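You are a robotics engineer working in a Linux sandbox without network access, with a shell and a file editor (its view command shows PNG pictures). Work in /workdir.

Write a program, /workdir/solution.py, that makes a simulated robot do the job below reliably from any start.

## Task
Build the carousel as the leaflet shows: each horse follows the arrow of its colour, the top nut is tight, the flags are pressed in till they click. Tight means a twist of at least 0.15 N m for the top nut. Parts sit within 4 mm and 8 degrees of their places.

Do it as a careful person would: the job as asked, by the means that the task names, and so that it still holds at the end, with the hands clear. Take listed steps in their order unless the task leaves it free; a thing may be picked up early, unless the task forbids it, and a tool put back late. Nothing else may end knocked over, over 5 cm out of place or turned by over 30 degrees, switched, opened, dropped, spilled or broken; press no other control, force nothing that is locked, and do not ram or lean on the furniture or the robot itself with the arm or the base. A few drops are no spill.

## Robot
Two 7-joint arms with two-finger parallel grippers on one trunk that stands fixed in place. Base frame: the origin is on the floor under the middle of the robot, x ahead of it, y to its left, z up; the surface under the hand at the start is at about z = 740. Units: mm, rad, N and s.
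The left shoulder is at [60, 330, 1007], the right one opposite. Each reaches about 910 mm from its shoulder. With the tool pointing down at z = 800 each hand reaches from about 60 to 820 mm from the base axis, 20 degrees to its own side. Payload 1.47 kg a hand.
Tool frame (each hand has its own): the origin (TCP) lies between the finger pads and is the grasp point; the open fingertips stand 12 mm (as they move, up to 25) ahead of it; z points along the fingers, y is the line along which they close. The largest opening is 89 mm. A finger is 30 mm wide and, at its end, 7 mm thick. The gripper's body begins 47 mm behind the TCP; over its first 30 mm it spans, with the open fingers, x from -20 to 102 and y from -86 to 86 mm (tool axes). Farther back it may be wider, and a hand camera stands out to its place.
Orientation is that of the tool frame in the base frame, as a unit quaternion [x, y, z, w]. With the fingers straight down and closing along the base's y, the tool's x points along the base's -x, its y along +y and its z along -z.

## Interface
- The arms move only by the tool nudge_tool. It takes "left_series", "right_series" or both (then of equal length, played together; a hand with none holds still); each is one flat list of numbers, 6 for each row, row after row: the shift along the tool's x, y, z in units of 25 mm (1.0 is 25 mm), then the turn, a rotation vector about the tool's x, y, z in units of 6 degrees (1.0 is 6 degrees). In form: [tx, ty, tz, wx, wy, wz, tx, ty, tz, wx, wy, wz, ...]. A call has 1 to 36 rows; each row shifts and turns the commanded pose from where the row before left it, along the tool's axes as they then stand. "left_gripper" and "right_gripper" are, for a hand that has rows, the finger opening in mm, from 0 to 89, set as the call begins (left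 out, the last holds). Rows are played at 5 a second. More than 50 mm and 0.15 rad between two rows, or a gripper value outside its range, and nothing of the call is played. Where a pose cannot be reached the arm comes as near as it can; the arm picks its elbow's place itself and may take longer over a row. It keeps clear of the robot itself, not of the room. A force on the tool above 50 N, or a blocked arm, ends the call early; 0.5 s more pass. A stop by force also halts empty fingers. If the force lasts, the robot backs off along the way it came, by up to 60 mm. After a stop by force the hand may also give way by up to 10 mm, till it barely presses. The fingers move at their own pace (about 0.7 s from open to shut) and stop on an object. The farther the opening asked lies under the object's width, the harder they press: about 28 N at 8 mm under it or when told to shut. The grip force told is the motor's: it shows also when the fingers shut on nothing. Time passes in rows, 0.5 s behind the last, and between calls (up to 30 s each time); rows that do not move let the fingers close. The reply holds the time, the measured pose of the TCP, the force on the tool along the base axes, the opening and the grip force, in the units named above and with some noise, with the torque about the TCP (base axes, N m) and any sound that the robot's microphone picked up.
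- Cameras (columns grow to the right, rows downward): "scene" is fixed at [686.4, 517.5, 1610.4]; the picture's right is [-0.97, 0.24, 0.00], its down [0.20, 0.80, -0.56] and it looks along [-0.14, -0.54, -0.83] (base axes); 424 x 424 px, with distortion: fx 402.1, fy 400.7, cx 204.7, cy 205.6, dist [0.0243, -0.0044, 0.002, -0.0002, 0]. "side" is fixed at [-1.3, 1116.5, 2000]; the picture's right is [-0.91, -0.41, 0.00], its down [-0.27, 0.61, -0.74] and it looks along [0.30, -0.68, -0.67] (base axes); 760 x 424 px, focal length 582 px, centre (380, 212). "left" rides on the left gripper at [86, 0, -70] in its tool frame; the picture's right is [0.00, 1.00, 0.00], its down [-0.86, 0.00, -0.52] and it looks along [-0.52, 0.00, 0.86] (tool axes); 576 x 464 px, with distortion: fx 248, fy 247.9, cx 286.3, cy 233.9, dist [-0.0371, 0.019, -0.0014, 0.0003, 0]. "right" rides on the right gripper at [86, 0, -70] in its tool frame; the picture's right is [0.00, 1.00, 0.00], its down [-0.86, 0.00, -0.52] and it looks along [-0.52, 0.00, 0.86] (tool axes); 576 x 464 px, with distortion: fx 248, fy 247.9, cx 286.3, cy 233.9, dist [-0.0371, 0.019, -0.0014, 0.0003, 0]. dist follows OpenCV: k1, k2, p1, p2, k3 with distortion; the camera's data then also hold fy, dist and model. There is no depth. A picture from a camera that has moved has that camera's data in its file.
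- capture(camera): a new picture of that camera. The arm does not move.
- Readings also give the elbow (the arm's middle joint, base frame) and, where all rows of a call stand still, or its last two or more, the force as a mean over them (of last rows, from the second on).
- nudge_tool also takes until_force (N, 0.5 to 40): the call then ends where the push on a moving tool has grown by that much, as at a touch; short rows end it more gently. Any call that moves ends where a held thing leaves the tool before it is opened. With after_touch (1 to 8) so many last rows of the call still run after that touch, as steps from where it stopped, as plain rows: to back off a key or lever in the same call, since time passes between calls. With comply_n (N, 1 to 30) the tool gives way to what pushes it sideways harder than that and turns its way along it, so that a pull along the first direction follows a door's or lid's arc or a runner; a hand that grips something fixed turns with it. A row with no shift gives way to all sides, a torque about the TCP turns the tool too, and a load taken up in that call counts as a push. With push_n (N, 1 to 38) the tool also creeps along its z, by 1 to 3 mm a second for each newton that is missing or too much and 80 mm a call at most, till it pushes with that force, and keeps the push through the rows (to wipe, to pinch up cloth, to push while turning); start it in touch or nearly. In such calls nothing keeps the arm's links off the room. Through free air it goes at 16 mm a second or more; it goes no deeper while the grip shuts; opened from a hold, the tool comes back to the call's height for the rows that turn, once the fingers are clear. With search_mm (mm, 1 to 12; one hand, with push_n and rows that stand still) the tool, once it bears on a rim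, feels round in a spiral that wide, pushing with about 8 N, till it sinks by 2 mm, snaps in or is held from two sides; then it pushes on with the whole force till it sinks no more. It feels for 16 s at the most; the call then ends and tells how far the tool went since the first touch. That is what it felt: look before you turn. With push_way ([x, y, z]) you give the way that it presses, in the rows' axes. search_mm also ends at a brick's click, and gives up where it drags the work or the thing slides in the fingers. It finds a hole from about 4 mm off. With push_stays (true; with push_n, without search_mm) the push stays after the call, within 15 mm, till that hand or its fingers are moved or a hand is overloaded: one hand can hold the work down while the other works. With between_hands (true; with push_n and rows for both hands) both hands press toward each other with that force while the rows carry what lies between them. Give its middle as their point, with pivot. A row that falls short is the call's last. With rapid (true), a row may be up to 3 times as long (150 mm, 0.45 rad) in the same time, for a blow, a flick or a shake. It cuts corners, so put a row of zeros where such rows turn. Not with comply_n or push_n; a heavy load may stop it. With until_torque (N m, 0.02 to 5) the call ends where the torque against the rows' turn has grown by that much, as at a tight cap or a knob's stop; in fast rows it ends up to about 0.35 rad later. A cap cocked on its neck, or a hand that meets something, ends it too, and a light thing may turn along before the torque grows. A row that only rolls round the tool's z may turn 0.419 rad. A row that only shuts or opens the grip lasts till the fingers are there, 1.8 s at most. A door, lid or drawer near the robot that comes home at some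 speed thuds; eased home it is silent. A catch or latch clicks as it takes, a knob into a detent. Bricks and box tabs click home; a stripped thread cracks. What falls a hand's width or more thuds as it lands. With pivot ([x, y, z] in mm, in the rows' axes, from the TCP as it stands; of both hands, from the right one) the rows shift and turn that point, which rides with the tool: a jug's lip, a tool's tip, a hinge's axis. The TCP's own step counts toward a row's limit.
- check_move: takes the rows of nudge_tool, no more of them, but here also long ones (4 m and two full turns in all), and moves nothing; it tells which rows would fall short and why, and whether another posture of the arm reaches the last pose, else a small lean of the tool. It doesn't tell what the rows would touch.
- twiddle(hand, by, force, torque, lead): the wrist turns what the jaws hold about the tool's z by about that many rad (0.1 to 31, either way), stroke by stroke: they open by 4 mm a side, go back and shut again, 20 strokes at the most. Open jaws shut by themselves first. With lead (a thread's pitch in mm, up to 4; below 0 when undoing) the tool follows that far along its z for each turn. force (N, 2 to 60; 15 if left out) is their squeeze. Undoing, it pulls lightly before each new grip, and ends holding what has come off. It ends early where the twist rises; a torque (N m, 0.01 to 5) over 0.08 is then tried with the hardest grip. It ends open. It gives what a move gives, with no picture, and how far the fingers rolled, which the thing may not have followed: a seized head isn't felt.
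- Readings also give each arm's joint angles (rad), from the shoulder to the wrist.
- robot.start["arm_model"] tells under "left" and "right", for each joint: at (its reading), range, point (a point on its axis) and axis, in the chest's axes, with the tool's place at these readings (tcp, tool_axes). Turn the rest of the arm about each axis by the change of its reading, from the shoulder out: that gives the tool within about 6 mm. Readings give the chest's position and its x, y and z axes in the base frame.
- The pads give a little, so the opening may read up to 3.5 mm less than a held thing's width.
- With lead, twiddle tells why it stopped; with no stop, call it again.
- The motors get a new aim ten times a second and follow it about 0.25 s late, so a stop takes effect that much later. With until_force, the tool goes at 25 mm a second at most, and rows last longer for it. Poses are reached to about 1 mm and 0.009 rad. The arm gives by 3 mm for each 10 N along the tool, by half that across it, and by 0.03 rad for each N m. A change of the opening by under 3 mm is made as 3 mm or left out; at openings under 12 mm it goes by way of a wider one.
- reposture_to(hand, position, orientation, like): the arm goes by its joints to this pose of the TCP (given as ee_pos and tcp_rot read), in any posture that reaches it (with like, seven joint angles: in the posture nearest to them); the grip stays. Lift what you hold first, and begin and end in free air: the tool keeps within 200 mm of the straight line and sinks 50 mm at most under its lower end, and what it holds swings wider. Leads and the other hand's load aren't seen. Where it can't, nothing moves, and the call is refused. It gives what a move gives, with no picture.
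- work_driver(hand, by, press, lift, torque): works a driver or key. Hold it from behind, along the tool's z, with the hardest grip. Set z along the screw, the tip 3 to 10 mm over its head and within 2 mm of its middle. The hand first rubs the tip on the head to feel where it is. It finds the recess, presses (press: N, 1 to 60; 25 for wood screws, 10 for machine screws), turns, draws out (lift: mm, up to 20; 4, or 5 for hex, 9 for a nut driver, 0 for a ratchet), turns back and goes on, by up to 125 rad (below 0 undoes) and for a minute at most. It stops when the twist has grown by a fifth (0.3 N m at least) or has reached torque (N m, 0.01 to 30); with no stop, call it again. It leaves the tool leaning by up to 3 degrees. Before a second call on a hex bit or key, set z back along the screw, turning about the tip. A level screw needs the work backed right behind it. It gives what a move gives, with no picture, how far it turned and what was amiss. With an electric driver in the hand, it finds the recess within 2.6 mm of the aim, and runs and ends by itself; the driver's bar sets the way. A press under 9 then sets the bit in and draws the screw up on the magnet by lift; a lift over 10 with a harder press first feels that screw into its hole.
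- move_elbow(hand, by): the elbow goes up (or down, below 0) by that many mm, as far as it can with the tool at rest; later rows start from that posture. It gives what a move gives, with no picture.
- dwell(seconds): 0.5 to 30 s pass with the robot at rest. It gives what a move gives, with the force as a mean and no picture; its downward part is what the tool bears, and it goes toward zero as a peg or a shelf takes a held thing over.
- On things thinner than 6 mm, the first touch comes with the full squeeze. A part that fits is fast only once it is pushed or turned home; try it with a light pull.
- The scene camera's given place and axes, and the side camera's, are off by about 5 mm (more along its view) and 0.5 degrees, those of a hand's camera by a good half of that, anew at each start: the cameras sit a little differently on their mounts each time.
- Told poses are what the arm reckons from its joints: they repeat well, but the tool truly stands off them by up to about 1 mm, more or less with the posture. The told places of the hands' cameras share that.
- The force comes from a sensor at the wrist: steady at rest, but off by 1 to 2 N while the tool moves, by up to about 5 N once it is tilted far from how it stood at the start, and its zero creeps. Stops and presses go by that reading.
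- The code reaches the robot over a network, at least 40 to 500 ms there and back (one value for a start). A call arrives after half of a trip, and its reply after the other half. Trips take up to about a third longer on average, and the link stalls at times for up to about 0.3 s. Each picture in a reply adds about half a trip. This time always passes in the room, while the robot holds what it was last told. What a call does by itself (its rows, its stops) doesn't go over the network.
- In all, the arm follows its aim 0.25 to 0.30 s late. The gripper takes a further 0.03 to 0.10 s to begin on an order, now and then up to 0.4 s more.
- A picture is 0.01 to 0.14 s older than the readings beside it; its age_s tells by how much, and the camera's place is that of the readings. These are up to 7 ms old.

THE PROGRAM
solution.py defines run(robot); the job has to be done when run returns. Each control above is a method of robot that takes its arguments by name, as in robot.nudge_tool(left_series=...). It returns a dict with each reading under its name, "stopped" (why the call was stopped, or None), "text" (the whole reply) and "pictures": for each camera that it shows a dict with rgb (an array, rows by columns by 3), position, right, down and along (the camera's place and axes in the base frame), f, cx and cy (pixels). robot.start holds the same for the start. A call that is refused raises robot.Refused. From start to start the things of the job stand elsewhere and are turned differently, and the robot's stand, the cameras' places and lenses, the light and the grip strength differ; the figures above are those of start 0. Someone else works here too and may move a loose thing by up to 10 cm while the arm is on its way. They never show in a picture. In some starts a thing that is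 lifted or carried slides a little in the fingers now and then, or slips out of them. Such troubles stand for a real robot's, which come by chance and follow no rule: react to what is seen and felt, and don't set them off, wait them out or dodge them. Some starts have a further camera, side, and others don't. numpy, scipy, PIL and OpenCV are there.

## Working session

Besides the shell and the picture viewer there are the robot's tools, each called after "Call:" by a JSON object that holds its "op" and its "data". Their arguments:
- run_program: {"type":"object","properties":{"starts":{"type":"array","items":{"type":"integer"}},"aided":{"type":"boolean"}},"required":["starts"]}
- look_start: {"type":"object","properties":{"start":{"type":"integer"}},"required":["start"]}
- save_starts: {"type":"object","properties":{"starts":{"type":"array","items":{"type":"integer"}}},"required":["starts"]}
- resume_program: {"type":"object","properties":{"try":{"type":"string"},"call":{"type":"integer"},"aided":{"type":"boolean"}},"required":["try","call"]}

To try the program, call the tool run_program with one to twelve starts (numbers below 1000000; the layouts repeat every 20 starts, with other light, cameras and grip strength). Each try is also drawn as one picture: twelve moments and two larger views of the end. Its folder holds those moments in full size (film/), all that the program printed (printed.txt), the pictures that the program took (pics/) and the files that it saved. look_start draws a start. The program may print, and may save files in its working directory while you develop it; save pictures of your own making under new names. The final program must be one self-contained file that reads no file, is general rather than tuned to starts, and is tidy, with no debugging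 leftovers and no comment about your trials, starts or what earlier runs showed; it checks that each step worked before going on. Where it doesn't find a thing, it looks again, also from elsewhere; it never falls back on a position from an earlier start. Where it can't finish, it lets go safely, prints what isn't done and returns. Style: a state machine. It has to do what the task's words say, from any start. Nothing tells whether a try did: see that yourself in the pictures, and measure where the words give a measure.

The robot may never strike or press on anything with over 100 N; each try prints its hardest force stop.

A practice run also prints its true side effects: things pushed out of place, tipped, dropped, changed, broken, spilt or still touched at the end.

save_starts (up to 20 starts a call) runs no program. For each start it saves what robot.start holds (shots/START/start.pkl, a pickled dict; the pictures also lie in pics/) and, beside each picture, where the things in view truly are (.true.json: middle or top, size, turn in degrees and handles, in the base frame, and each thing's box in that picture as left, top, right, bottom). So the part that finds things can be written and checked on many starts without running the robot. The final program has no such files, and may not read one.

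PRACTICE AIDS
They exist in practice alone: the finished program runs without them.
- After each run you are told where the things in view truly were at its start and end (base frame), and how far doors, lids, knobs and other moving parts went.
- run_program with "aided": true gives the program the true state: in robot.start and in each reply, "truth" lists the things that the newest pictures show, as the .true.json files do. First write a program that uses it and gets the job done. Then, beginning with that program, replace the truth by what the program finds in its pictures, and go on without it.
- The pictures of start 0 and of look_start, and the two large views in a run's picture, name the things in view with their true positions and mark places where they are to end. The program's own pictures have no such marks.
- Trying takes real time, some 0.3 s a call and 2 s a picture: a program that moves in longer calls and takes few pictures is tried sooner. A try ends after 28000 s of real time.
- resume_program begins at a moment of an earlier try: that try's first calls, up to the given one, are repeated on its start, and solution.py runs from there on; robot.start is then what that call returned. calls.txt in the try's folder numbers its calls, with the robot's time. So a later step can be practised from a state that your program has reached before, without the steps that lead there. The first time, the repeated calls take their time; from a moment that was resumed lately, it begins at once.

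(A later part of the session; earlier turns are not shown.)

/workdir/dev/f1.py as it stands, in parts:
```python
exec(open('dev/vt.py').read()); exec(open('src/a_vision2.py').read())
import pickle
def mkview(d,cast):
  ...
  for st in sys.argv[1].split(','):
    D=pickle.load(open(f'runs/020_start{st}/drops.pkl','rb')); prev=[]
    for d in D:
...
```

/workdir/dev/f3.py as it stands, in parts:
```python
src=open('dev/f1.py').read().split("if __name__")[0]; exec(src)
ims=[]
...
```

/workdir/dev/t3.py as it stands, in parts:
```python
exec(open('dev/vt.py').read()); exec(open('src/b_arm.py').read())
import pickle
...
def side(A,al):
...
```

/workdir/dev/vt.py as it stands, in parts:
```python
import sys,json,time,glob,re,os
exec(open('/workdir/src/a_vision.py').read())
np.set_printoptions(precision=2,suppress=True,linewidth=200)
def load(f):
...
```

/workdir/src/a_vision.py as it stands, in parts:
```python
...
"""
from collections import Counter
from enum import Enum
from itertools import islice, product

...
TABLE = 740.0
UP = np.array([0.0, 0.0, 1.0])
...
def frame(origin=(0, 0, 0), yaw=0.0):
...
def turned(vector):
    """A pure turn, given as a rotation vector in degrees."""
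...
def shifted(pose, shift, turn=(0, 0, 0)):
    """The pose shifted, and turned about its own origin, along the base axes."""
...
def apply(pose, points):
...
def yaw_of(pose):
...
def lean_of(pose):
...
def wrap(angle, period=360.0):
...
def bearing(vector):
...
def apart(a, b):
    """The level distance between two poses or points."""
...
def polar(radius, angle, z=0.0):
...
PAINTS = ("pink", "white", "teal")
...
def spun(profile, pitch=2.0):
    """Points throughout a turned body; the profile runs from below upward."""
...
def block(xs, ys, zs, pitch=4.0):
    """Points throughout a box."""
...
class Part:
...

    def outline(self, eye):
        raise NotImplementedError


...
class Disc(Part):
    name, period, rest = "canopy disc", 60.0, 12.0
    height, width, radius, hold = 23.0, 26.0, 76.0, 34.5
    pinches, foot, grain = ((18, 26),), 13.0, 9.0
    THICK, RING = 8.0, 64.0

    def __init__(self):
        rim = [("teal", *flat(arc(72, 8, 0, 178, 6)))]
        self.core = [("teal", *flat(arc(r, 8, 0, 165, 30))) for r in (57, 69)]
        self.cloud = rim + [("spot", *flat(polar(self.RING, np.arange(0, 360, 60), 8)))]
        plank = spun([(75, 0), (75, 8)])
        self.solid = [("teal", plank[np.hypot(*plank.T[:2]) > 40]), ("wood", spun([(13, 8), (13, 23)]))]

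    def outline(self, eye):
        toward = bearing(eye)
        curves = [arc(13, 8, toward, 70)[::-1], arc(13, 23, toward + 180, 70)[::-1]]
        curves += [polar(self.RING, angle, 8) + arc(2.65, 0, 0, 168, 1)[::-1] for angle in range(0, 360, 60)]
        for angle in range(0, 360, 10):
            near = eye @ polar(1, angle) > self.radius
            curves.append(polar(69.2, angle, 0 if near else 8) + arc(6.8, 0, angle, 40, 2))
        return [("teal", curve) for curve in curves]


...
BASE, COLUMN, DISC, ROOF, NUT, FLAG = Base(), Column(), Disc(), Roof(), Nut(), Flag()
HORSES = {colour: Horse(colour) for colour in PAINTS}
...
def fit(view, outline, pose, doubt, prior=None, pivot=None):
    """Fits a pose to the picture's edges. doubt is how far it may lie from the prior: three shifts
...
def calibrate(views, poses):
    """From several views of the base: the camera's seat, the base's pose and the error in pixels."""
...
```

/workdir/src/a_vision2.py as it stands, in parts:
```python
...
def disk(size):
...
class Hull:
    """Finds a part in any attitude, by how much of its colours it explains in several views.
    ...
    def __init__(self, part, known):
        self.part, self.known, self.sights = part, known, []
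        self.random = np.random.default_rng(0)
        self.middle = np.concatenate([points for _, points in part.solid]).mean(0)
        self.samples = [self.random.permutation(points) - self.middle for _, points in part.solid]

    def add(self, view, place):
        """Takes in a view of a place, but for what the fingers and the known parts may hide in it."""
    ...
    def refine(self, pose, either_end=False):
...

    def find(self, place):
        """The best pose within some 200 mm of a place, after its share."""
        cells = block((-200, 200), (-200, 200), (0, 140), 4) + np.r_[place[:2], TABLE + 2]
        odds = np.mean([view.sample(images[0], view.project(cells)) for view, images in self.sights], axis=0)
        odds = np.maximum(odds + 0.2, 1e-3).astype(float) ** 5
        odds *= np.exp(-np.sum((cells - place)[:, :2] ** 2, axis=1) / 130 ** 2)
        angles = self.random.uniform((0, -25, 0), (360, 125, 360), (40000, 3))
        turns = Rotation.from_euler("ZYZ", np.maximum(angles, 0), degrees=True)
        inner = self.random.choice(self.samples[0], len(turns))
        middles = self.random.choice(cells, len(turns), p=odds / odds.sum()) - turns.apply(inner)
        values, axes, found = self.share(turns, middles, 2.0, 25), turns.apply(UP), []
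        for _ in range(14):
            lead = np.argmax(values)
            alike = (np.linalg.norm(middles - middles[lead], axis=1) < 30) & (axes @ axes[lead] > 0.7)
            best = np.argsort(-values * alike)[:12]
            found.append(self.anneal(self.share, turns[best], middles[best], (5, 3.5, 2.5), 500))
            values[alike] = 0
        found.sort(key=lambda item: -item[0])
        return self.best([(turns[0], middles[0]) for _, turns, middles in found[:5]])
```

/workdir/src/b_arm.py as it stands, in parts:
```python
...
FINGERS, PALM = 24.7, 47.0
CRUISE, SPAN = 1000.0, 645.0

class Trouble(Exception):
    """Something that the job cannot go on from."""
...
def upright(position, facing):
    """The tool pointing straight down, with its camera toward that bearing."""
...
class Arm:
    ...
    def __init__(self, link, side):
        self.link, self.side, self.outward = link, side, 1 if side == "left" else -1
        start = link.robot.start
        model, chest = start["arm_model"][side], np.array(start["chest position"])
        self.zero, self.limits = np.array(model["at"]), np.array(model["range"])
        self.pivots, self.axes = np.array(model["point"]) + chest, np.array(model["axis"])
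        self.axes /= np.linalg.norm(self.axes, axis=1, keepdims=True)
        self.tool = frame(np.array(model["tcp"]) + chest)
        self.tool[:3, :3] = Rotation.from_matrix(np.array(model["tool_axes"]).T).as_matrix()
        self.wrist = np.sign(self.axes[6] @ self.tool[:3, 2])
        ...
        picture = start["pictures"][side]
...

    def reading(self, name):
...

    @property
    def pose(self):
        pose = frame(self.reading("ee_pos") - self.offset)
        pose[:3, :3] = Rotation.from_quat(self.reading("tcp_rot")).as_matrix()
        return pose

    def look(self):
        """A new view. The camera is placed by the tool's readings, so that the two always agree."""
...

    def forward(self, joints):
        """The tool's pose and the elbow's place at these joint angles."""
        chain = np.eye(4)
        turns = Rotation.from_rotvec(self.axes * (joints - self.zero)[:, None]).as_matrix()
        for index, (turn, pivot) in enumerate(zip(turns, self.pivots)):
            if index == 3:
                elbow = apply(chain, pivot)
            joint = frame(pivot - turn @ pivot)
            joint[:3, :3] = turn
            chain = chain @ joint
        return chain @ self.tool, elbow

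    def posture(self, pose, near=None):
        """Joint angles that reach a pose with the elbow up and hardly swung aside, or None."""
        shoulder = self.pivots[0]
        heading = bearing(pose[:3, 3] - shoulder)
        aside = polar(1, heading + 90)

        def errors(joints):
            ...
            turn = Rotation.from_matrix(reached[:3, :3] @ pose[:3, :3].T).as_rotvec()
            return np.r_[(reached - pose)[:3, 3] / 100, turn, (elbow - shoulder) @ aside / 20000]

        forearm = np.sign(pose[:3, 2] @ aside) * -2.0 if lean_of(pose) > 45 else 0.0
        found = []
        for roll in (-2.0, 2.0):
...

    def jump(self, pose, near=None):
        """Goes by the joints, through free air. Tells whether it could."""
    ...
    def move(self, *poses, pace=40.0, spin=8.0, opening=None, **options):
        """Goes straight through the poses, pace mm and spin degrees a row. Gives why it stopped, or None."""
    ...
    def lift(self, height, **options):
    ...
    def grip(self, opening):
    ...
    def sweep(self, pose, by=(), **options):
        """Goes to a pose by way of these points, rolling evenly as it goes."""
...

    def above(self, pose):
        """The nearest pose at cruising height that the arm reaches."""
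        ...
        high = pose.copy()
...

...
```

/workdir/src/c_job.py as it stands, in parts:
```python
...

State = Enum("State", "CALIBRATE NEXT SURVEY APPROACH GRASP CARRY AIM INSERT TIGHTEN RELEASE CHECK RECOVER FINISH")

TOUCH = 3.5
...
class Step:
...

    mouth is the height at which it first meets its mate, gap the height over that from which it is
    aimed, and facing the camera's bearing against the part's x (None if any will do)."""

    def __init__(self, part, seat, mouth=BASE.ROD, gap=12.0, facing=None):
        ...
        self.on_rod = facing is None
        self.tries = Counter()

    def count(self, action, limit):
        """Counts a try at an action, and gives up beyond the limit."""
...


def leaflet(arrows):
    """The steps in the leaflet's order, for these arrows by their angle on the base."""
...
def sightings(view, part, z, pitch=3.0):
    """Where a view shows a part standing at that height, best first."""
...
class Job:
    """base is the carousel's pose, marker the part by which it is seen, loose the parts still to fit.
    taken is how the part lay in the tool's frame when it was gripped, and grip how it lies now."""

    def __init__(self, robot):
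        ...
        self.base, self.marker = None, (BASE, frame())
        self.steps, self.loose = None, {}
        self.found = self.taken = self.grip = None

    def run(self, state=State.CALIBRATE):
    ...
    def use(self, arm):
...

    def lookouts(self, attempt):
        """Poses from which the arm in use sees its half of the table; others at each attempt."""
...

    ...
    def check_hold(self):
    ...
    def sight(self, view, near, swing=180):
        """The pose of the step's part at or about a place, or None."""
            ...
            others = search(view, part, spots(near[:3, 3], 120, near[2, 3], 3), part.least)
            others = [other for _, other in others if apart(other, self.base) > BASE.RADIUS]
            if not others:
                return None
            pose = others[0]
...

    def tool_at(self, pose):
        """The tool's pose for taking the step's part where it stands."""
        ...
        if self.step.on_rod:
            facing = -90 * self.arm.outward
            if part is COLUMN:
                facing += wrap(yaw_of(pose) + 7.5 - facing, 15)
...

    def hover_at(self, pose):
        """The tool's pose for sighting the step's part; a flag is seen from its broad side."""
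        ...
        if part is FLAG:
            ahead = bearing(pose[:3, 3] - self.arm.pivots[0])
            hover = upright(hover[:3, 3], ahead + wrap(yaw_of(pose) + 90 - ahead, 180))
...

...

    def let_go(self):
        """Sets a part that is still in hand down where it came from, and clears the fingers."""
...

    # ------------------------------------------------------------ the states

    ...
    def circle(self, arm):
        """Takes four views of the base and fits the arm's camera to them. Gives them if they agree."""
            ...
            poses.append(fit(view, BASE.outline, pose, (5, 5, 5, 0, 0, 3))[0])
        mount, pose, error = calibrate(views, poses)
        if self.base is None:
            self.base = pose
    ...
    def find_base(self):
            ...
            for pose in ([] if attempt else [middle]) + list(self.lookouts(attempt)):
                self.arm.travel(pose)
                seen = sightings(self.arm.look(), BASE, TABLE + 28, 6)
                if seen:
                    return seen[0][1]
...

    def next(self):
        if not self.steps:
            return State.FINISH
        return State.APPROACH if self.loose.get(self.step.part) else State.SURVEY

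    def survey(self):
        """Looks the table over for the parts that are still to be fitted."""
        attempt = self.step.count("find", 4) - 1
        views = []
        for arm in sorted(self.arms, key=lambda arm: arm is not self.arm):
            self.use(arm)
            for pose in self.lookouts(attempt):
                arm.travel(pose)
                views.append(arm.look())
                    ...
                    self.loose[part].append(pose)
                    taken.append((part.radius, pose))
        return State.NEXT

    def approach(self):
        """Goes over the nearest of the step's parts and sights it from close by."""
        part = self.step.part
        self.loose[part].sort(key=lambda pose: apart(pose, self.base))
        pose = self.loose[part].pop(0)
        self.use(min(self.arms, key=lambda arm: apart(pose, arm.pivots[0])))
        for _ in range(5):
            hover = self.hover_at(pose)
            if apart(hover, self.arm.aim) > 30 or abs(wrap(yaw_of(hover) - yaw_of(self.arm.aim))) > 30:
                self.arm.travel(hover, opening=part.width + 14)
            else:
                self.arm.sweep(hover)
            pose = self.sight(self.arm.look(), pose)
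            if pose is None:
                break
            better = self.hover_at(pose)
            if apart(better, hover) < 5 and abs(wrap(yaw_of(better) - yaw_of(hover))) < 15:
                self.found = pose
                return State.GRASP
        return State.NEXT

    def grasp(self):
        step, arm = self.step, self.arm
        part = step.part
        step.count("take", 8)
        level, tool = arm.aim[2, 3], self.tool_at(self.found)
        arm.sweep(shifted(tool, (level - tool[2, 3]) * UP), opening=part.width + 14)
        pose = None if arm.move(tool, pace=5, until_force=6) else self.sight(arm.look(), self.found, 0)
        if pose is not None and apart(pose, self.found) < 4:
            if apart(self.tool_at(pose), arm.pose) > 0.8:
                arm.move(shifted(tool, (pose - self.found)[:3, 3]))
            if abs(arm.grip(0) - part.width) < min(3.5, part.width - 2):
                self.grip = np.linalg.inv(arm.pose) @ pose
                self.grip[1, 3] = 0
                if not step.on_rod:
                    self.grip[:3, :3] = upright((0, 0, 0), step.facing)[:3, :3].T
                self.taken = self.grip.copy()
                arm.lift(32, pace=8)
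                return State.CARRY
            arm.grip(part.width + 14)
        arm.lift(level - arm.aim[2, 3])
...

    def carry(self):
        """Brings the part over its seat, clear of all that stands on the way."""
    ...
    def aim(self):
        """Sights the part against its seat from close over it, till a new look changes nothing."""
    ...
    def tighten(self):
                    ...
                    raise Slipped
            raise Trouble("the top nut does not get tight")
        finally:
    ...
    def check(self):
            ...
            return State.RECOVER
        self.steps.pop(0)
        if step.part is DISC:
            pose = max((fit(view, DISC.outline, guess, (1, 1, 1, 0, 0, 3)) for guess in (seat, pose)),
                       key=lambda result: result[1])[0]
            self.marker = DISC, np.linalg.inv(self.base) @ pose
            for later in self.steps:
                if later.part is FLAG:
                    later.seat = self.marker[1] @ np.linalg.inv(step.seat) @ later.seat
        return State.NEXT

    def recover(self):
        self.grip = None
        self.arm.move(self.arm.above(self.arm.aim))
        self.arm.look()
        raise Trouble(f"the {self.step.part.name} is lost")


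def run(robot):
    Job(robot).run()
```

View /workdir/v/a.png

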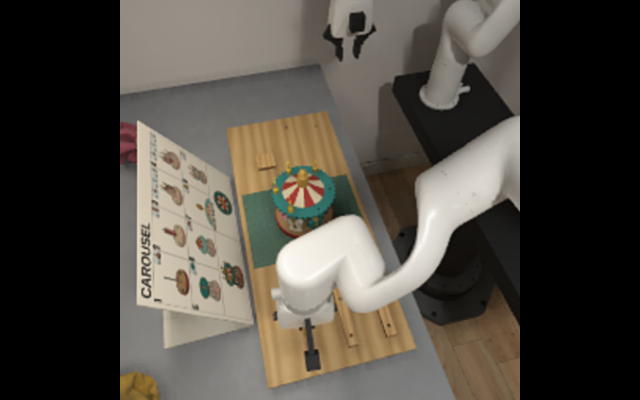

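```bash
cd /workdir && cp src/b_arm.py dev/b_arm_v3.py && cp src/c_job.py dev/c_job_v3.py && cp src/a_vision.py dev/a_vision_v3.py && cp src/a_vision2.py dev/a_vision2_v3.py && python3 - <<'E'
import re
def sub(f,a,b,n=1):
    s=open(f).read(); assert s.count(a)>=1,(f,a); assert n!=1 or s.count(a)==1,(f,a,s.count(a)); open(f,'w').write(s.replace(a,b))
A,A2,B,C='src/a_vision.py','src/a_vision2.py','src/b_arm.py','src/c_job.py'
sub(A,"from collections import Counter\nfrom enum import Enum\n","from collections import Counter, namedtuple\nfrom enum import Enum\nfrom functools import lru_cache\n")
sub(A,"    pinches, foot, grain = ((18, 26),), 13.0, 9.0\n","    pinches, foot, grain, stand = ((18, 26),), 13.0, 9.0, block((-20, 20), (-20, 20), (0, 0), 2)\n")
sub(A,'''    def outline(self, eye):
        raise NotImplementedError
''','''    @property
    def points(self):
        return np.concatenate([points for _, points in self.solid])

    def outline(self, eye):
        raise NotImplementedError
''')
sub(A2,"self.middle = np.concatenate([points for _, points in part.solid]).mean(0)","self.middle = part.points.mean(0)")
sub(A2,'''    def find(self, place):
        """The best pose within some 200 mm of a place, after its share."""
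        cells = block((-200, 200), (-200, 200), (0, 140), 4) + np.r_[place[:2], TABLE + 2]
''','''    def find(self, place, shoulders):
        """The best pose within some 200 mm of a place and within an arm's length, after its share."""
        cells = block((-200, 200), (-200, 200), (0, 140), 4) + np.r_[place[:2], TABLE + 2]
        cells = cells[np.min([np.hypot(*(cells - shoulder).T[:2]) for shoulder in shoulders], axis=0) < 725]
''')
open(A2,'a').write('''

def settled(part, pose, levels):
    """The pose set upright or level, and onto one of these levels, where the views can't tell it from that."""
    middle, axis = apply(pose, part.points.mean(0)), pose[:3, 2]
    for rest in (UP, polar(1, bearing(axis))):
        if axis @ rest > np.cos(np.arctan2(5, max(part.height / 2, part.radius))):
            pose = frame(middle) @ turned(np.degrees(np.cross(axis, rest))) @ frame(-middle) @ pose
    rise = min((level - lowest(part, pose) for level in levels), key=abs)
    return shifted(pose, rise * UP) if abs(rise) < 4.5 else pose


def lowest(part, pose):
    return min(apply(pose, part.points)[:, 2].min() - 0.3, pose[2, 3])


def standing(pose):
    return pose[2, 2] > np.cos(np.radians(1))
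''')
sub(B,"CRUISE, SPAN = 1000.0, 645.0","CRUISE, HIGH, SPAN = 1000.0, 1080.0, 645.0")
sub(B,'''        self.tool = frame(np.array(model["tcp"]) + chest)''','''        self.shoulder = self.pivots[0]
        self.tool = frame(np.array(model["tcp"]) + chest)''')
sub(B,'''        shoulder = self.pivots[0]
        heading = bearing(pose[:3, 3] - shoulder)
''','''        heading = bearing(pose[:3, 3] - self.shoulder)
''')
sub(B,"(elbow - shoulder) @ aside","(elbow - self.shoulder) @ aside")
sub(B,'''        forearm = np.sign(pose[:3, 2] @ aside) * -2.0 if lean_of(pose) > 45 else 0.0
''','''        forearm = -2.0 * pose[:3, 2] @ aside
''')
sub(B,'''        shoulder = self.pivots[0]
        swing = wrap(bearing(pose[:3, 3] - shoulder) - bearing(self.aim[:3, 3] - shoulder))
''','''        swing = wrap(bearing(pose[:3, 3] - self.shoulder) - bearing(self.aim[:3, 3] - self.shoulder))
''')
s=open(B).read(); i=s.index("    def above(self, pose):")
s=s[:i]+'''    def above(self, pose, top=CRUISE):
        """The nearest pose at that height that the arm reaches."""
        out = min(apart(pose, self.shoulder), SPAN + 0.55 * (CRUISE - top))
        spot = np.r_[self.shoulder[:2], top] + polar(out, bearing(pose[:3, 3] - self.shoulder))
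        return shifted(pose, spot - pose[:3, 3])

    def reaches(self, pose, top=CRUISE):
        """Tells whether the arm gets to a pose from that height, without flipping its wrist or nearing the other arm."""
        wrist = apply(pose, -300 * UP)
        if apart(wrist, self.shoulder) > 700 or apart(wrist, self.home[:3, 3] * [1, -1, 1]) < 230:
            return False
        low = self.posture(pose)
        high = None if low is None else self.posture(self.above(pose, top))
        return high is not None and np.abs(high - low)[4:].max() < 1.0

    def rise(self, top=CRUISE):
        if self.aim[2, 3] < top - 45:
            self.move(self.above(self.aim, top))

    def travel(self, pose, opening=None, top=CRUISE):
        """Goes up, across by the joints, and down to the pose. Tells whether it could."""
        self.rise(top)
        high = pose if pose[2, 3] >= top - 45 else self.above(pose, top)
        if not self.jump(high) and (lean_of(pose) + lean_of(self.aim) > 30 or self.sweep(high)):
            return False
        if high is not pose:
            self.move(pose, opening=opening)
        return True

    def look_round(self, place, height=975.0, turn=0.0, wider=0.0):
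        """Views of a place from four sides."""
        ahead = bearing(place - self.shoulder)
        middle = self.shoulder + polar(min(apart(place, self.shoulder) - 8, SPAN - 15), ahead)
        for quarter, tilt in enumerate((15, -10, 0, -10)):
            facing = ahead + (210 + 90 * quarter + turn) * self.outward
            spot = middle + polar(20 + 2 * tilt + wider, facing) + polar(25, facing - 90)
            pose = self.above(upright(spot, facing) @ turned((0, -tilt, 0)), height)
            if self.travel(pose):
                yield self.look()

    def park(self):
        if apart(self.aim, self.home) > 20:
            self.travel(self.home)


# ---------------------------------------------------------------- room for the hand

Pinch = namedtuple("Pinch", "merit tool way width opening stands")


@lru_cache
def hand(opening):
    """Points throughout the gripper, its camera and the wrist, in the tool's frame."""
    gap = opening / 2
    finger = np.concatenate([block((-15, 15), (gap, gap + 7), (11, FINGERS)),
                             block((-15, 15), (gap, gap + 14), (-45, 11), 6),
                             block((-8, 8), (gap, gap + 34), (-50, -22), 8),
                             block((-8, 8), (gap, gap + 52), (-72, -33), 8)])
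    return np.concatenate([finger, finger * [1, -1, 1], block((-24, 37), (-53, 53), (-85, -43), 9),
                           block((37, 115), (-17, 17), (-125, -63), 9), block((-60, 45), (-45, 45), (-280, -79), 14),
                           spun([(120, -330), (120, -280)], 15)])


class Relief:
    """The heights of the things on the table, each widened by a margin."""
    CELL, SIZE = 2.0, 700

    def __init__(self, points, floor, margin):
        heights = np.full((self.SIZE, self.SIZE), floor, np.float32)
        np.maximum.at(heights, self.cells(points), points[:, 2])
        self.floor, self.heights = floor, cv2.dilate(heights, disk(2 * margin / self.CELL))

    def cells(self, points):
        return tuple(np.clip(points[:, :2] / self.CELL + [0, self.SIZE / 2], 0, self.SIZE - 1).astype(int).T)

    def room(self, pose, points):
        """How far these points of a pose could sink."""
        points = apply(pose, points)
        return float(np.min(points[:, 2] - self.heights[self.cells(points)]))

    def clearings(self):
        """Free places on the floor amid the things, the widest first."""
        taken = (self.heights > self.floor + 2).astype(np.uint8)
        amid = cv2.fillConvexPoly(np.zeros_like(taken), cv2.convexHull(cv2.findNonZero(taken)), 1)
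        inside, free = (cv2.distanceTransform(mask, cv2.DIST_L2, 5) * self.CELL for mask in (amid, 1 - taken))
        free = np.minimum(free, inside + 30) * (inside > 15)
        while free.max() > 30:
            row, column = np.unravel_index(np.argmax(free), free.shape)
            yield np.array([row * self.CELL, (column - self.SIZE / 2) * self.CELL, self.floor])
            cv2.circle(free, (int(column), int(row)), int(40 / self.CELL), 0, -1)


def straddles(tool, points, width):
    """Tells whether the fingers can shut to that width, and the hand touch these points nowhere else."""
    x, y, z = apply(np.linalg.inv(tool), points).T
    return not np.any((np.abs(x) < 16.5) & (z < FINGERS + 1.5) & (np.abs(y) > width / 2 + 1.5) | (z < 7 - PALM))


def pinches(part, pose, tight, wide):
    """The ways to take a part in any attitude, the best first; those count most from which it can be stood up.

    tight and wide are the relief with a small and with a large margin."""
    points, found = apply(pose, part.points[::3]), []
    flats = [0, 90, 180, 270] if isinstance(part, Horse) else []
    for roll, angle in product(flats + list(bearing(pose[2, :3]) + np.arange(0, 360, 30)), range(-135, 136, 15)):
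        axes = pose @ upright((0, 0, 0), roll) @ turned((0, angle, 0))
        if axes[2, 2] > -0.47 or abs(axes[2, 1]) > 0.42:
            continue
        way, options = UP - axes[2, 1] * axes[:3, 1], []
        for (height, width), inset, edge, play in product(part.pinches, (2.3, 4, 7, 12), (0, -6, 6, -11, 11), (14, 8)):
            tool = shifted(axes, height * pose[:3, 2]) @ frame((edge, 0, inset - FINGERS))
            body, path = hand(width + play), [shifted(tool, back * way) for back in (0, 10, 20, 30)]
            if all(tight.room(at, body) > 0 and straddles(at, points, width) for at in path):
                clear = apply(np.linalg.inv(pose) @ tool, body)[:, 2].min() > 4 - 0.8 * part.foot
                stands = clear and abs(angle) <= 60 and (roll in flats or not flats)
                merit = (20 * stands + 4 * (wide.room(tool, body) > 0) + 0.1 * play + 0.5 * min(inset, 15 - abs(edge), 7)
                         - 0.02 * abs(edge) - 8 * abs(axes[2, 1]) - (lean_of(tool) ** 2 + stands * angle ** 2) / 1500)
                options.append(Pinch(merit, tool, way, width, width + play, stands))
        found += sorted(options, key=lambda pinch: -pinch.merit)[:1]
    return sorted(found, key=lambda pinch: -pinch.merit)
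'''
open(B,'w').write(s)

sub(C,'''State = Enum("State", "CALIBRATE NEXT SURVEY APPROACH GRASP CARRY AIM INSERT TIGHTEN RELEASE CHECK RECOVER FINISH")''',
'''State = Enum("State", "CALIBRATE NEXT SURVEY APPROACH GRASP CARRY AIM INSERT TIGHTEN RELEASE CHECK "
                      "RECOVER PICK_UP SET_DOWN FINISH")''')
sub(C,'''    aimed, and facing the camera's bearing against the part's x (None if any will do)."""''',
'''    aimed, and facing the camera's bearing against the part's x (None if any will do). home is where the
    part stood at first, felt tells that it was felt to go home, and missed lists pinches that failed."""''')
sub(C,'''        self.tries = Counter()
''','''        self.arm = self.home = None
        self.tries, self.felt, self.missed = Counter(), False, []
''')
sub(C,'''    """base is the carousel's pose, marker the part by which it is seen, loose the parts still to fit.
    taken is how the part lay in the tool's frame when it was gripped, and grip how it lies now."""''',
'''    """base is the carousel's pose, marker the part by which it is seen, loose the parts still to fit, and
    homes where they all stood at first. found is the pose of the part in work before it is gripped,
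    taken how it lay in the tool's frame when it was gripped, and grip how it lies now."""''')
sub(C,'''        self.steps, self.loose = None, {}
''','''        self.steps, self.done, self.loose, self.homes = None, [], {}, []
''')
sub(C,'''    def lookouts(self, attempt):''','''    def nearest_arms(self, place):
        return sorted(self.arms, key=lambda arm: apart(place, arm.shoulder))

    def lookouts(self, attempt):''')
sub(C,'''            others = [other for _, other in others if apart(other, self.base) > BASE.RADIUS]
''','''            others = [other for _, other in others if apart(other, self.base) > BASE.RADIUS
                      and all(apart(other, twin) > 15 for twin in self.loose[part])]
''')
sub(C,"ahead = bearing(pose[:3, 3] - self.arm.pivots[0])","ahead = bearing(pose[:3, 3] - self.step.arm.shoulder)")
sub(C,"            facing = -90 * self.arm.outward\n","            facing = -90 * self.step.arm.outward\n")
s=open(C).read(); i=s.index("    def let_go(self):"); j=s.index("    # ------------------------------------------------------------ the states")
s=s[:i]+'''    def book(self, pose):
        """Counts the step as done, with its part at that pose."""
        step = self.steps.pop(0)
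        self.done.append(step)
        if step.part is DISC:
            self.marker = DISC, np.linalg.inv(self.base) @ pose
            for later in self.steps:
                if later.part is FLAG:
                    later.seat = self.marker[1] @ np.linalg.inv(step.seat) @ later.seat
        return State.NEXT

    def let_go(self):
        """Sets a part that is still in hand down where it came from, and clears the fingers."""
        arm = self.arm
        with suppress(Slipped, self.link.robot.Refused):
            if self.grip is not None and arm.reading("opening") > 2:
                home = self.found @ np.linalg.inv(self.grip)
                if arm.travel(shifted(home, 60 * UP), top=HIGH):
                    arm.move(home, pace=5, until_force=TOUCH)
            arm.grip(min(89, arm.reading("opening") + 12))
            arm.lift(40, pace=10)

    # ------------------------------------------------------------ what the states share when a part has gone astray

    def surroundings(self):
        """The parts that are where they should be, each with its pose."""
        return ([(BASE, self.base)] + [(step.part, self.base @ step.seat) for step in self.done]
                + [(part, pose) for part, poses in self.loose.items() for pose in poses])

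    def relief(self, floor, margin=2.0):
        points = [apply(pose, part.points) for part, pose in self.surroundings()]
        points += [apply(pose, part.stand) for part, pose in self.homes]
        return Relief(np.concatenate(points), min(floor, self.board), margin)

    def hunt(self, place):
        """The pose of the step's part, looked for about a place and then to either side of it, or None."""
        def look_over(middle, **options):
            self.use(self.nearest_arms(middle)[0])
            self.arm.rise()
            self.arm.grip(89)
            for view in self.arm.look_round(middle, CRUISE - 5, **options):
                hull.add(view, middle)

        for aside in (0, 170, -170):
            hull, middle = Hull(self.step.part, self.surroundings()), np.array([place[0], place[1] + aside, self.board])
            look_over(middle)
            share, pose = hull.find(middle, [arm.shoulder for arm in self.arms])
            if share > 0.42:
                look_over(apply(pose, hull.middle), turn=40, wider=60)
                share, pose = hull.refine(pose, either_end=True)
            if share > 0.5:
                return pose
        return None

    def ready(self, pose, relief):
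        """Tells whether the step's part can be taken at that pose as from its rack."""
        arm, tool = self.step.arm, self.tool_at(pose)
        return (standing(pose) and apart(tool, arm.shoulder) < SPAN + 35 * self.seated(pose)
                and relief.room(tool, hand(self.step.part.width + 14)) > 1 and arm.reaches(tool))

    def seated(self, pose):
        seat = self.base @ self.step.seat
        return standing(pose) and apart(pose, seat) < 4.5 and abs((pose - seat)[2, 3]) < 4.5 + 12 * (self.step.part is NUT)

    def plan_pinch(self, pose):
        """The best way to take the step's part at a pose and the arm for it, or two Nones."""
        part, floor = self.step.part, lowest(self.step.part, pose)
        for pinch in pinches(part, pose, self.relief(floor), self.relief(floor, 7)):
            if all(np.abs((pinch.tool - other) * [1, 1, 1, 0.02]).max() > 0.15 for other in self.step.missed):
                for arm in self.nearest_arms(pose):
                    if arm.reaches(pinch.tool, HIGH):
                        return pinch, arm
        return None, None

    def lay_downs(self, stand):
        """The tool's poses that stand the part in hand on a free place, or lay it there so that it can be stood up."""
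        part, arm, relief = self.step.part, self.arm, self.relief(self.board, 7)
        angle = np.degrees(np.arctan2(self.grip[0, 2], -self.grip[2, 2]))
        tilt = angle if stand else angle - np.copysign(90, angle)
        places = [self.step.home[:3, 3]] if part in (DISC, ROOF) else islice(relief.clearings(), 8)
        for place, turn in product(places, sorted(range(-165, 181, 30), key=lambda turn: abs(abs(turn) - 80))):
            tool = upright((0, 0, 0), bearing(place - arm.shoulder) + turn * arm.outward) @ turned((0, tilt, 0))
            pose = tool @ self.grip
            shift = place - np.r_[apply(pose, part.height / 2 * UP)[:2], lowest(part, pose)]
            tool, pose = shifted(tool, shift), shifted(pose, shift)
            roomy = relief.room(tool, hand(part.width + 14)) > -0.8 * part.foot and relief.room(pose, part.points) > -2
            if roomy and arm.reaches(tool, HIGH):
                if self.ready(pose, relief) if stand else getattr(self.plan_pinch(pose)[0], "stands", False):
                    yield tool

'''+s[j:]
i=s.index("    def next(self):"); j=s.index("    def survey(self):")
s=s[:i]+'''    def next(self):
        """Chooses the nearest of the step's parts, and the arm for it."""
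        if not self.steps:
            return State.FINISH
        step, poses = self.step, self.loose.get(self.step.part)
        if not poses:
            return State.SURVEY
        poses.sort(key=lambda pose: apart(pose, self.base))
        self.found = step.home = poses.pop(0)
        step.arm = self.nearest_arms(step.home)[0]
        return State.APPROACH

'''+s[j:]
i=s.index("    def approach(self):"); j=s.index("    def carry(self):")
s=s[:i]+'''    def approach(self):
        """Goes over the part and sights it from close by."""
        self.use(self.step.arm)
        arm, pose = self.arm, self.found
        for _ in range(5):
            hover = self.hover_at(pose)
            if apart(hover, arm.aim) < 30 and abs(wrap(yaw_of(hover) - yaw_of(arm.aim))) < 30:
                arm.sweep(hover)
            elif not arm.travel(hover, opening=self.step.part.width + 14):
                break
            pose = self.sight(arm.look(), pose)
            if pose is None:
                break
            better = self.hover_at(pose)
            if apart(better, hover) < 5 and abs(wrap(yaw_of(better) - yaw_of(hover))) < 15:
                self.found = pose
                return State.GRASP
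        return State.RECOVER

    def grasp(self):
        step, arm = self.step, self.arm
        part, attempt = step.part, step.count("take", 10)
        level, tool = arm.aim[2, 3], self.tool_at(self.found)
        arm.sweep(shifted(tool, (level - tool[2, 3]) * UP), opening=part.width + 14)
        pose = None if arm.move(tool, pace=5, until_force=6) else self.sight(arm.look(), self.found, 0)
        if pose is not None and apart(pose, self.found) < 4:
            if apart(self.tool_at(pose), arm.pose) > 0.8:
                arm.move(shifted(tool, (pose - self.found)[:3, 3]))
            if abs(arm.grip(0) - part.width) < min(3.5, part.width - 2):
                self.grip = np.linalg.inv(arm.pose) @ pose
                self.grip[1, 3] = 0
                if not step.on_rod:
                    self.grip[:3, :3] = upright((0, 0, 0), step.facing)[:3, :3].T
                self.taken, step.felt = self.grip.copy(), False
                if part is NUT and self.seated(pose):
                    return State.TIGHTEN
                arm.lift(32, pace=8)
                return State.CARRY
            arm.grip(part.width + 14)
        arm.lift(level - arm.aim[2, 3])
        return State.APPROACH if attempt % 2 else State.RECOVER

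'''+s[j:]
i=s.index("        self.steps.pop(0)\n        if step.part is DISC:\n            pose = max("); j=s.index("def run(robot):")
s=s[:i]+'''        if step.part is DISC:
            pose = max((fit(view, DISC.outline, guess, (1, 1, 1, 0, 0, 3)) for guess in (seat, pose)),
                       key=lambda result: result[1])[0]
        return self.book(pose)

    def recover(self):
        """Looks for a part that is not where it should be, and chooses the way to get it back."""
        step, part = self.step, self.step.part
        step.count("get back", 12)
        self.grip = None
        pose = self.hunt(self.arm.pose[:3, 3])
        if pose is None:
            return State.SURVEY
        seat, platform = self.base @ step.seat, self.base[2, 3]
        levels = [at[2, 3] for at in (step.home, seat) if apart(pose, at) < 5]
        levels = levels or [TABLE, self.board, platform, platform + COLUMN.height + DISC.THICK]
        self.found = pose = settled(part, pose, levels)
        if self.seated(pose):
            true = part not in (NUT, FLAG) and abs(wrap(yaw_of(pose) - yaw_of(seat), part.period)) < 5
            if step.felt or true or part is COLUMN:
                return self.book(seat)
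        return State.APPROACH if self.ready(pose, self.relief(pose[2, 3])) else State.PICK_UP

    def pick_up(self):
        """Takes a part that has fallen over, or stands where it cannot be taken from above."""
        step = self.step
        pinch, arm = self.plan_pinch(self.found)
        if pinch is None:
            raise Trouble(f"the {step.part.name} lies where the fingers do not get at it")
        self.use(arm)
        step.missed.append(pinch.tool)
        back = [shifted(pinch.tool, length * pinch.way + height * UP) for length, height in ((12, 0), (30, 0), (30, 80))]
        if not arm.travel(back[2], opening=pinch.opening):
            return State.PICK_UP
        if not arm.move(back[1], back[0], pace=8, until_force=TOUCH) and arm.move(pinch.tool, pace=2, until_force=2.5):
            arm.lift(0.8)
        if (arm.pose - pinch.tool)[2, 3] < 5 and abs(arm.grip(0) - pinch.width) < min(3.5, pinch.width - 2):
            self.grip, self.stands, step.felt = np.linalg.inv(pinch.tool) @ self.found, pinch.stands, False
            step.missed.clear()
            arm.move(*back, pace=8)
            return State.SET_DOWN
        arm.grip(pinch.opening)
        arm.move(*back[1:], pace=15)
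        return State.RECOVER

    def set_down(self):
        """Stands the part on a free place. From a pinch that does not allow it, lays it there instead."""
        arm = self.arm
        self.check_hold()
        for tool in chain(self.lay_downs(True) if self.stands else (), self.lay_downs(False)):
            if arm.travel(shifted(tool, 110 * UP), top=HIGH):
                break
        else:
            raise Trouble(f"there is no room to set the {self.step.part.name} down")
        if not arm.lift(-98, pace=8, until_force=TOUCH):
            arm.lift(-22, pace=2, until_force=2.5)
        arm.grip(min(89, arm.reading("opening") + 15))
        arm.move(arm.aim @ frame(-45 * UP), pace=10)
        arm.lift(90)
        return State.RECOVER


'''+s[j:]
open(C,'w').write(s)
sub(C,"        self.found = self.taken = self.grip = None\n","        self.found = self.taken = self.grip = self.stands = None\n")
sub(C,'''                self.arm.travel(pose)
                seen = sightings(self.arm.look(), BASE, TABLE + 28, 6)
''','''                self.arm.travel(pose)
                seen = sightings(self.arm.look(), BASE, TABLE + 28, 6)
''')
sub(C,'''        mount, pose, error = calibrate(views, poses)
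''','''        if len(views) < 3:
            return None
        mount, pose, error = calibrate(views, poses)
''')
sub(C,'''                    taken.append((part.radius, pose))
''','''                    taken.append((part.radius, pose))
        self.homes = self.homes or [(part, pose) for part, poses in self.loose.items() for pose in poses]
''')
sub(C,'''        self.grip = None
        return State.CHECK''','''        self.grip, self.step.felt = None, True
        return State.CHECK''')
sub(C,'''            raise Trouble("the top nut does not get tight")''','''            self.grip = None
            raise Trouble("the top nut does not get tight")''')
sub(A,"from enum import Enum\n","from contextlib import suppress\nfrom enum import Enum\n")
sub(A,"from itertools import islice, product","from itertools import chain, islice, product")
sub(B,'''        chain = np.eye(4)
''','''        links = np.eye(4)
''')
sub(B,"elbow = apply(chain, pivot)","elbow = apply(links, pivot)"); sub(B,"chain = chain @ joint","links = links @ joint"); sub(B,"return chain @ self.tool, elbow","return links @ self.tool, elbow")
E
grep -n "pivots\[0\]" src/*.py; python3 dev/mk.py final
```

```text
src/b_arm.py:44:        self.shoulder = self.pivots[0]
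1717 lines
```

```bash
cd /workdir && cat > dev/p0.py <<'E'
"""cache Hull poses of the recorded drops"""
import sys; sys.argv=sys.argv[:1]+['x']; __name__='x'
exec(open('dev/f1.py').read())
out=[]
for st in range(6):
    D=pickle.load(open(f'runs/020_start{st}/drops.pkl','rb')); prev=[]
    for d in D:
        part=PARTS[d['part']]
        known=[(PARTS[k],p) for k,l in d['loose'].items() for p in l]
        if part is FLAG and d is not D[3]: continue
        vs=[mkview(v,d['cast']) for v in d['views']]
        h=Hull(part,known+prev)
        for v in vs: h.add(v,np.r_[d['place'][:2],770])
        val,pose=h.find(d['place'],[np.array([60,330,0]),np.array([60,-330,0])]); val,pose=h.refine(pose,True)
        if val>.5: prev.append((part,pose))
        out.append(dict(st=st,part=part.name,val=val,pose=pose,loose=d['loose'],base=d['base'],found=d['found']))
pickle.dump(out,open('dev/poses.pkl','wb'))
E
time python3 dev/p0.py
cat > dev/p1.py <<'E'
import sys,time,pickle
src=''.join(open('/workdir/src/'+f).read() for f in ('a_vision.py','a_vision2.py','b_arm.py','c_job.py')); exec(src)
np.set_printoptions(precision=1,suppress=True,linewidth=200)
PARTS={p.name:p for p in (BASE,COLUMN,DISC,ROOF,NUT,FLAG,*HORSES.values())}
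class R: start=pickle.load(open('/workdir/shots/0/start.pkl','rb'))
D=pickle.load(open('/workdir/dev/poses.pkl','rb'))
def mkjob(d):
    job=Job(R); part=PARTS[d['part']]; job.base=d['base']
    first=next(e for e in D if e['st']==d['st'])
    job.homes=[(PARTS[k],p) for k,l in first['loose'].items() for p in l]+[(PARTS[first['part']],first['found'])]
    steps=leaflet({a:(PAINTS[a//60%3],1) for a in range(0,360,60)})
    i=next(i for i,s in enumerate(steps) if s.part is part)
    job.done,job.steps=steps[:i],steps[i:]
    job.loose={}
    for p,h in job.homes:
        if apart(h,d['found'])>8 and p in [s.part for s in job.steps]: job.loose.setdefault(p,[]).append(h)
    job.step.home=d['found']; job.step.arm=job.nearest_arms(d['found'])[0]
    return job,part
def tl(t): return f"tilt {lean_of(t):.0f}@{bearing(-t[:3,2]):.0f}"
if __name__=='__main__':
  for d in D:
    if len(sys.argv)>1 and not any(w in d['part'] for w in sys.argv[1].split(',')): continue
    job,part=mkjob(d); t0=time.time()
    pose=settled(part,d['pose'],[TABLE,job.board,job.base[2,3]])
    print(d['st'],part.name[:5],f"{d['val']:.2f}",pose[:3,3],f"ax{np.degrees(np.arccos(pose[2,2])):.0f}@{bearing(pose[:3,2]):.0f} low{lowest(part,pose):.0f}",end=' ')
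    if d['val']<.5: print(); continue
    if job.ready(pose,job.relief(pose[2,3])): print('READY'); continue
    p,arm=job.plan_pinch(pose)
    if p is None: print('NO PINCH',len(pinches(part,pose,job.relief(lowest(part,pose)),job.relief(lowest(part,pose),7)))); continue
    job.arm=arm; job.grip=np.linalg.inv(p.tool)@pose
    print(arm.side[0],'S' if p.stands else '-',tl(p.tool),f"m{p.merit:.0f} op{p.opening}",job.grip[:3,3],f'{time.time()-t0:.0f}s',end=' -> '); t0=time.time()
    t=next(chain(job.lay_downs(True) if p.stands else (),job.lay_downs(False)),None)
    print('NONE' if t is None else f"{(t@job.grip)[:3,3]} ax{lean_of(t@job.grip):.0f} {tl(t)}",f'{time.time()-t0:.0f}s',flush=True)
E
timeout 400 python3 dev/p1.py
```

```text
0 white 0.76 [562.1 112.1 751.7] ax29@-60 low751 l S tilt 14@-62 m28 op20 [ 18.8   0.  110.4] 9s -> [480.  -56.  750.6] ax0 tilt 15@62 1s
0 teal  0.64 [638.8  39.  769.6] ax0@-122 low770 l S tilt 0@-122 m29 op20 [ -0.    0.  113.7] 22s -> [480.  -56.  750.6] ax0 tilt 0@62 1s
0 pink  0.77 [512.4 150.3 750.6] ax0@89 low751 READY
0 flag 0.71 [664.  133.3 773.6] ax128@-21 low745 NO PINCH 4
0 top n 0.93 [ 477.1 -252.1  767.4] ax112@-171 low751 r - tilt 7@-171 m9 op39 [11.6 -0.  14.6] 2s -> [ 549.8 -165.9  761.9] ax90 tilt 15@-55 3s
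0 roof 0.77 [ 533.7 -121.2  750.6] ax0@62 low751 READY
0 canop 0.94 [ 663.2 -184.9  758.3] ax0@1 low758 READY
0 colum 0.79 [ 451.8 -213.   765.9] ax90@-35 low751 r S tilt 30@-35 m26 op48 [-32.1  -0.   39.7] 2s -> [480.  -56.  750.6] ax0 tilt 60@-72 1s
1 white 0.63 [568.9 195.2 805. ] ax108@92 low769 l - tilt 3@92 m9 op20 [85.   0.  -5.1] 3s -> [531.  -56.  772.3] ax90 tilt 15@2 37s
1 teal  0.88 [589.4 125.2 756.5] ax90@-154 low750 l S tilt 45@-161 m23 op20 [51.2 -0.  84.6] 4s -> [480. -58. 750.] ax0 tilt 45@62 1s
Still running in the background as job /tmp/bash_jobs.1000/2379f8a810e7 (pid 5702).
real	8m6.237s
user	7m37.631s
sys	0m40.676s
```

```bash
tail -n +11 /tmp/bash_jobs.1000/2379f8a810e7/stdout
```

```text
1 pink  0.85 [549.7 155.4 757.5] ax90@-35 low750 NO PINCH 0
1 flag 0.76 [ 658.1 -110.8  752.8] ax90@109 low740 r - tilt 15@-71 m9 op26 [17.4  0.  13. ] 2s -> [ 553.  -170.4  762.7] ax90 tilt 15@-55 3s
1 top n 0.86 [ 564.2 -106.5  761.3] ax90@-12 low750 NO PINCH 1
1 roof 0.85 [ 550.4 -172.5  761.4] ax15@-178 low750 r S tilt 15@-178 m29 op42 [-0.   0.  54.7] 5s -> NONE 0s
1 canop 0.90 [ 631.7 -110.7  762.8] ax6@-19 low756 r S tilt 6@-19 m29 op40 [ 0.   0.  35.7] 5s -> [ 663.3 -185.9  761.3] ax0 tilt 0@-92 1s
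1 colum 0.72 [ 619.9 -199.   765.3] ax90@-87 low750 r S tilt 45@-87 m25 op48 [46.3  0.  73. ] 1s -> [480. -58. 750.] ax0 tilt 45@-42 1s
2 white 0.72 [556.1  96.1 750.1] axnan@63 low750 READY
2 teal  0.77 [595.6 128.  750.1] axnan@89 low750 READY
2 pink  0.72 [623.8  57.1 769.1] ax0@-1 low769 l S tilt 0@-1 m29 op20 [  0.   -0.  105.7] 24s -> [478.  -60.  750.1] ax0 tilt 0@-118 1s
2 flag 0.70 [648.1 110.5 740.7] ax35@-134 low740 NO PINCH 0
2 top n 0.78 [ 505.  -296.8  761.4] ax90@3 low750 r S tilt 30@3 m24 op39 [-10.4  -0.   26.7] 2s -> [ 538.  -196.   750.1] ax0 tilt 60@-89 5s
2 roof 0.84 [557.9 -88.6 758.6] ax11@-114 low750 r S tilt 11@-114 m29 op42 [ 0.   0.  54.7] 3s -> [ 502.7 -164.7  749.3] ax0 tilt 0@-85 1s
2 canop 0.93 [ 652.7 -136.6  757.8] ax7@15 low750 r S tilt 7@15 m29 op40 [ 0.   0.  35.7] 5s -> [ 662.8 -185.1  761. ] ax0 tilt 0@89 1s
2 colum 0.70 [ 656.8 -207.4  791.1] ax100@124 low761 r S tilt 55@124 m25 op48 [25.1  0.  48.8] 2s -> [478.  -60.  750.1] ax0 tilt 45@-42 1s
3 white 0.76 [560.8 120.4 750.2] axnan@-147 low750 READY
3 teal  0.81 [634.9  46.3 772.8] ax90@-103 low764 NO PINCH 0
3 pink  0.60 [522.6 143.8 763.3] ax80@-52 low750 l - tilt 10@128 m9 op20 [88.  -0.  17.7] 2s -> [ 456.3 -103.1  772.8] ax90 tilt 0@62 7s
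3 flag 0.47 [683.   43.3 750.8] ax90@-81 low740 
3 top n 0.89 [ 504.5 -255.9  750.2] ax0@-85 low750 READY
3 roof 0.77 [ 545.7 -115.3  750.2] ax0@92 low750 READY
3 canop 0.91 [ 629.5 -105.4  771.6] ax13@3 low756 r S tilt 2@-177 m28 op34 [10.7  0.  35.1] 5s -> [ 663.3 -185.   761.5] ax0 tilt 15@89 2s
3 colum 0.73 [ 541.3 -312.5  765.5] ax90@66 low750 r S tilt 45@66 m26 op48 [25.1  0.  48.8] 2s -> [480.  -58.  750.2] ax0 tilt 45@-42 1s
4 white 0.67 [542.7 155.3 750.9] ax22@22 low750 l - tilt 20@64 m4 op20 [-35.8  -0.  113.4] 9s -> NONE 0s
4 teal  0.59 [530.7 190.2 786.9] ax110@104 low750 NO PINCH 0
4 pink  0.71 [632.   47.4 768.9] ax0@-91 low769 l S tilt 0@-91 m29 op20 [  0.    0.  105.7] 22s -> [480.  -58.  749.9] ax0 tilt 0@-118 1s
4 flag 0.66 [569.7 -52.2 753.9] ax90@-127 low740 r - tilt 15@-127 m2 op26 [-17.4   0.   27.1] 1s -> [ 527.  -133.6  763.7] ax90 tilt 15@-55 3s
4 top n 0.88 [ 560.9 -115.2  749.9] ax0@-89 low750 r S tilt 0@-89 m29 op39 [-6.   0.  29.7] 5s -> [ 538.  -194.   749.9] ax0 tilt 0@-89 4s
4 roof 0.86 [ 532.2 -122.7  770.9] ax27@-170 low750 r S tilt 12@-170 m29 op42 [ 9.6  0.  53.4] 5s -> [ 503.1 -165.   749.1] ax0 tilt 15@95 1s
4 canop 0.96 [642.9 -49.4 766. ] ax13@-69 low750 r S tilt 13@-69 m29 op40 [ 0.   0.  35.7] 2s -> [ 662.9 -185.7  760.4] ax0 tilt 0@88 1s
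4 colum 0.70 [ 610.8 -130.3  765.2] ax90@-110 low750 NO PINCH 0
5 white 0.73 [565.9 225.1 762.4] ax0@101 low762 READY
5 teal  0.70 [635.7  46.7 767.7] axnan@9 low768 READY
5 pink  0.73 [587.9  87.4 767.7] ax0@151 low768 READY
5 flag 0.67 [729.5  43.8 757.1] ax90@-172 low740 NO PINCH 5
5 top n 0.87 [ 500.2 -260.6  748.7] ax0@-78 low749 READY
5 roof 0.78 [ 523.5 -142.2  748.7] ax0@78 low749 READY
5 canop 0.93 [ 629.7 -106.1  760.7] ax0@-106 low761 READY
5 colum 0.83 [ 535.4 -255.8  763.9] ax90@-105 low749 r S tilt 60@-105 m26 op48 [31.   0.  81.8] 1s -> [480.  -58.  748.7] ax0 tilt 30@-42 1s
```

```bash
cd /workdir && cat > dev/p2.py <<'E'
__name__='x'; exec(open('dev/p1.py').read())
for d in D:
    if (d['st'],d['part']) not in ((1,'roof'),(4,'white horse')): continue
    job,part=mkjob(d); pose=settled(part,d['pose'],[TABLE,job.board,job.base[2,3]])
    p,arm=job.plan_pinch(pose); job.arm=arm; job.grip=np.linalg.inv(p.tool)@pose
    print(d['part'],job.step.home[:3,3],job.board); print(np.round(job.grip,2))
    relief=job.relief(job.board,7)
    angle = np.degrees(np.arctan2(job.grip[0, 2], -job.grip[2, 2])); print(angle)
    for tilt in (angle,angle - np.copysign(90, angle)):
        place=job.step.home[:3,3] if part is ROOF else next(relief.clearings())
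        tool = upright((0, 0, 0), 90) @ turned((0, tilt, 0)); pose=tool@job.grip
        shift = place - np.r_[apply(pose, part.height / 2 * UP)[:2], lowest(part, pose)]
        tool, pose = shifted(tool, shift), shifted(pose, shift)
        print(tilt,relief.room(tool, hand(part.width + 14)),relief.room(pose, part.points),arm.reaches(tool,HIGH),job.ready(pose,relief))
E
python3 dev/p2.py
```

```text
roof [ 530.1 -233.2  749.7] 749.9566163195459
[[-0.9 -0.4 -0.  -0. ]
 [-0.4  0.9 -0.   0. ]
 [ 0.   0.  -1.  54.7]
 [ 0.   0.   0.   1. ]]
-1.155543329039649e-15
-1.155543329039649e-15 29.790685133561283 -14.209314866438831 True True
90.0 -65.41036654800905 -2.1608182476539923 False False
white horse [567.8 254.5 749.9] 749.8541908335642
[[  0.7   0.6   0.3 -35.9]
 [  0.6  -0.8  -0.   -0. ]
 [  0.2   0.2  -1.  113.4]
 [  0.    0.    0.    1. ]]
15.000000000000002
15.000000000000002 91.10102433627912 0.5000038218454392 False True
-75.0 -132.44947307873656 0.30000382184539376 True False
```

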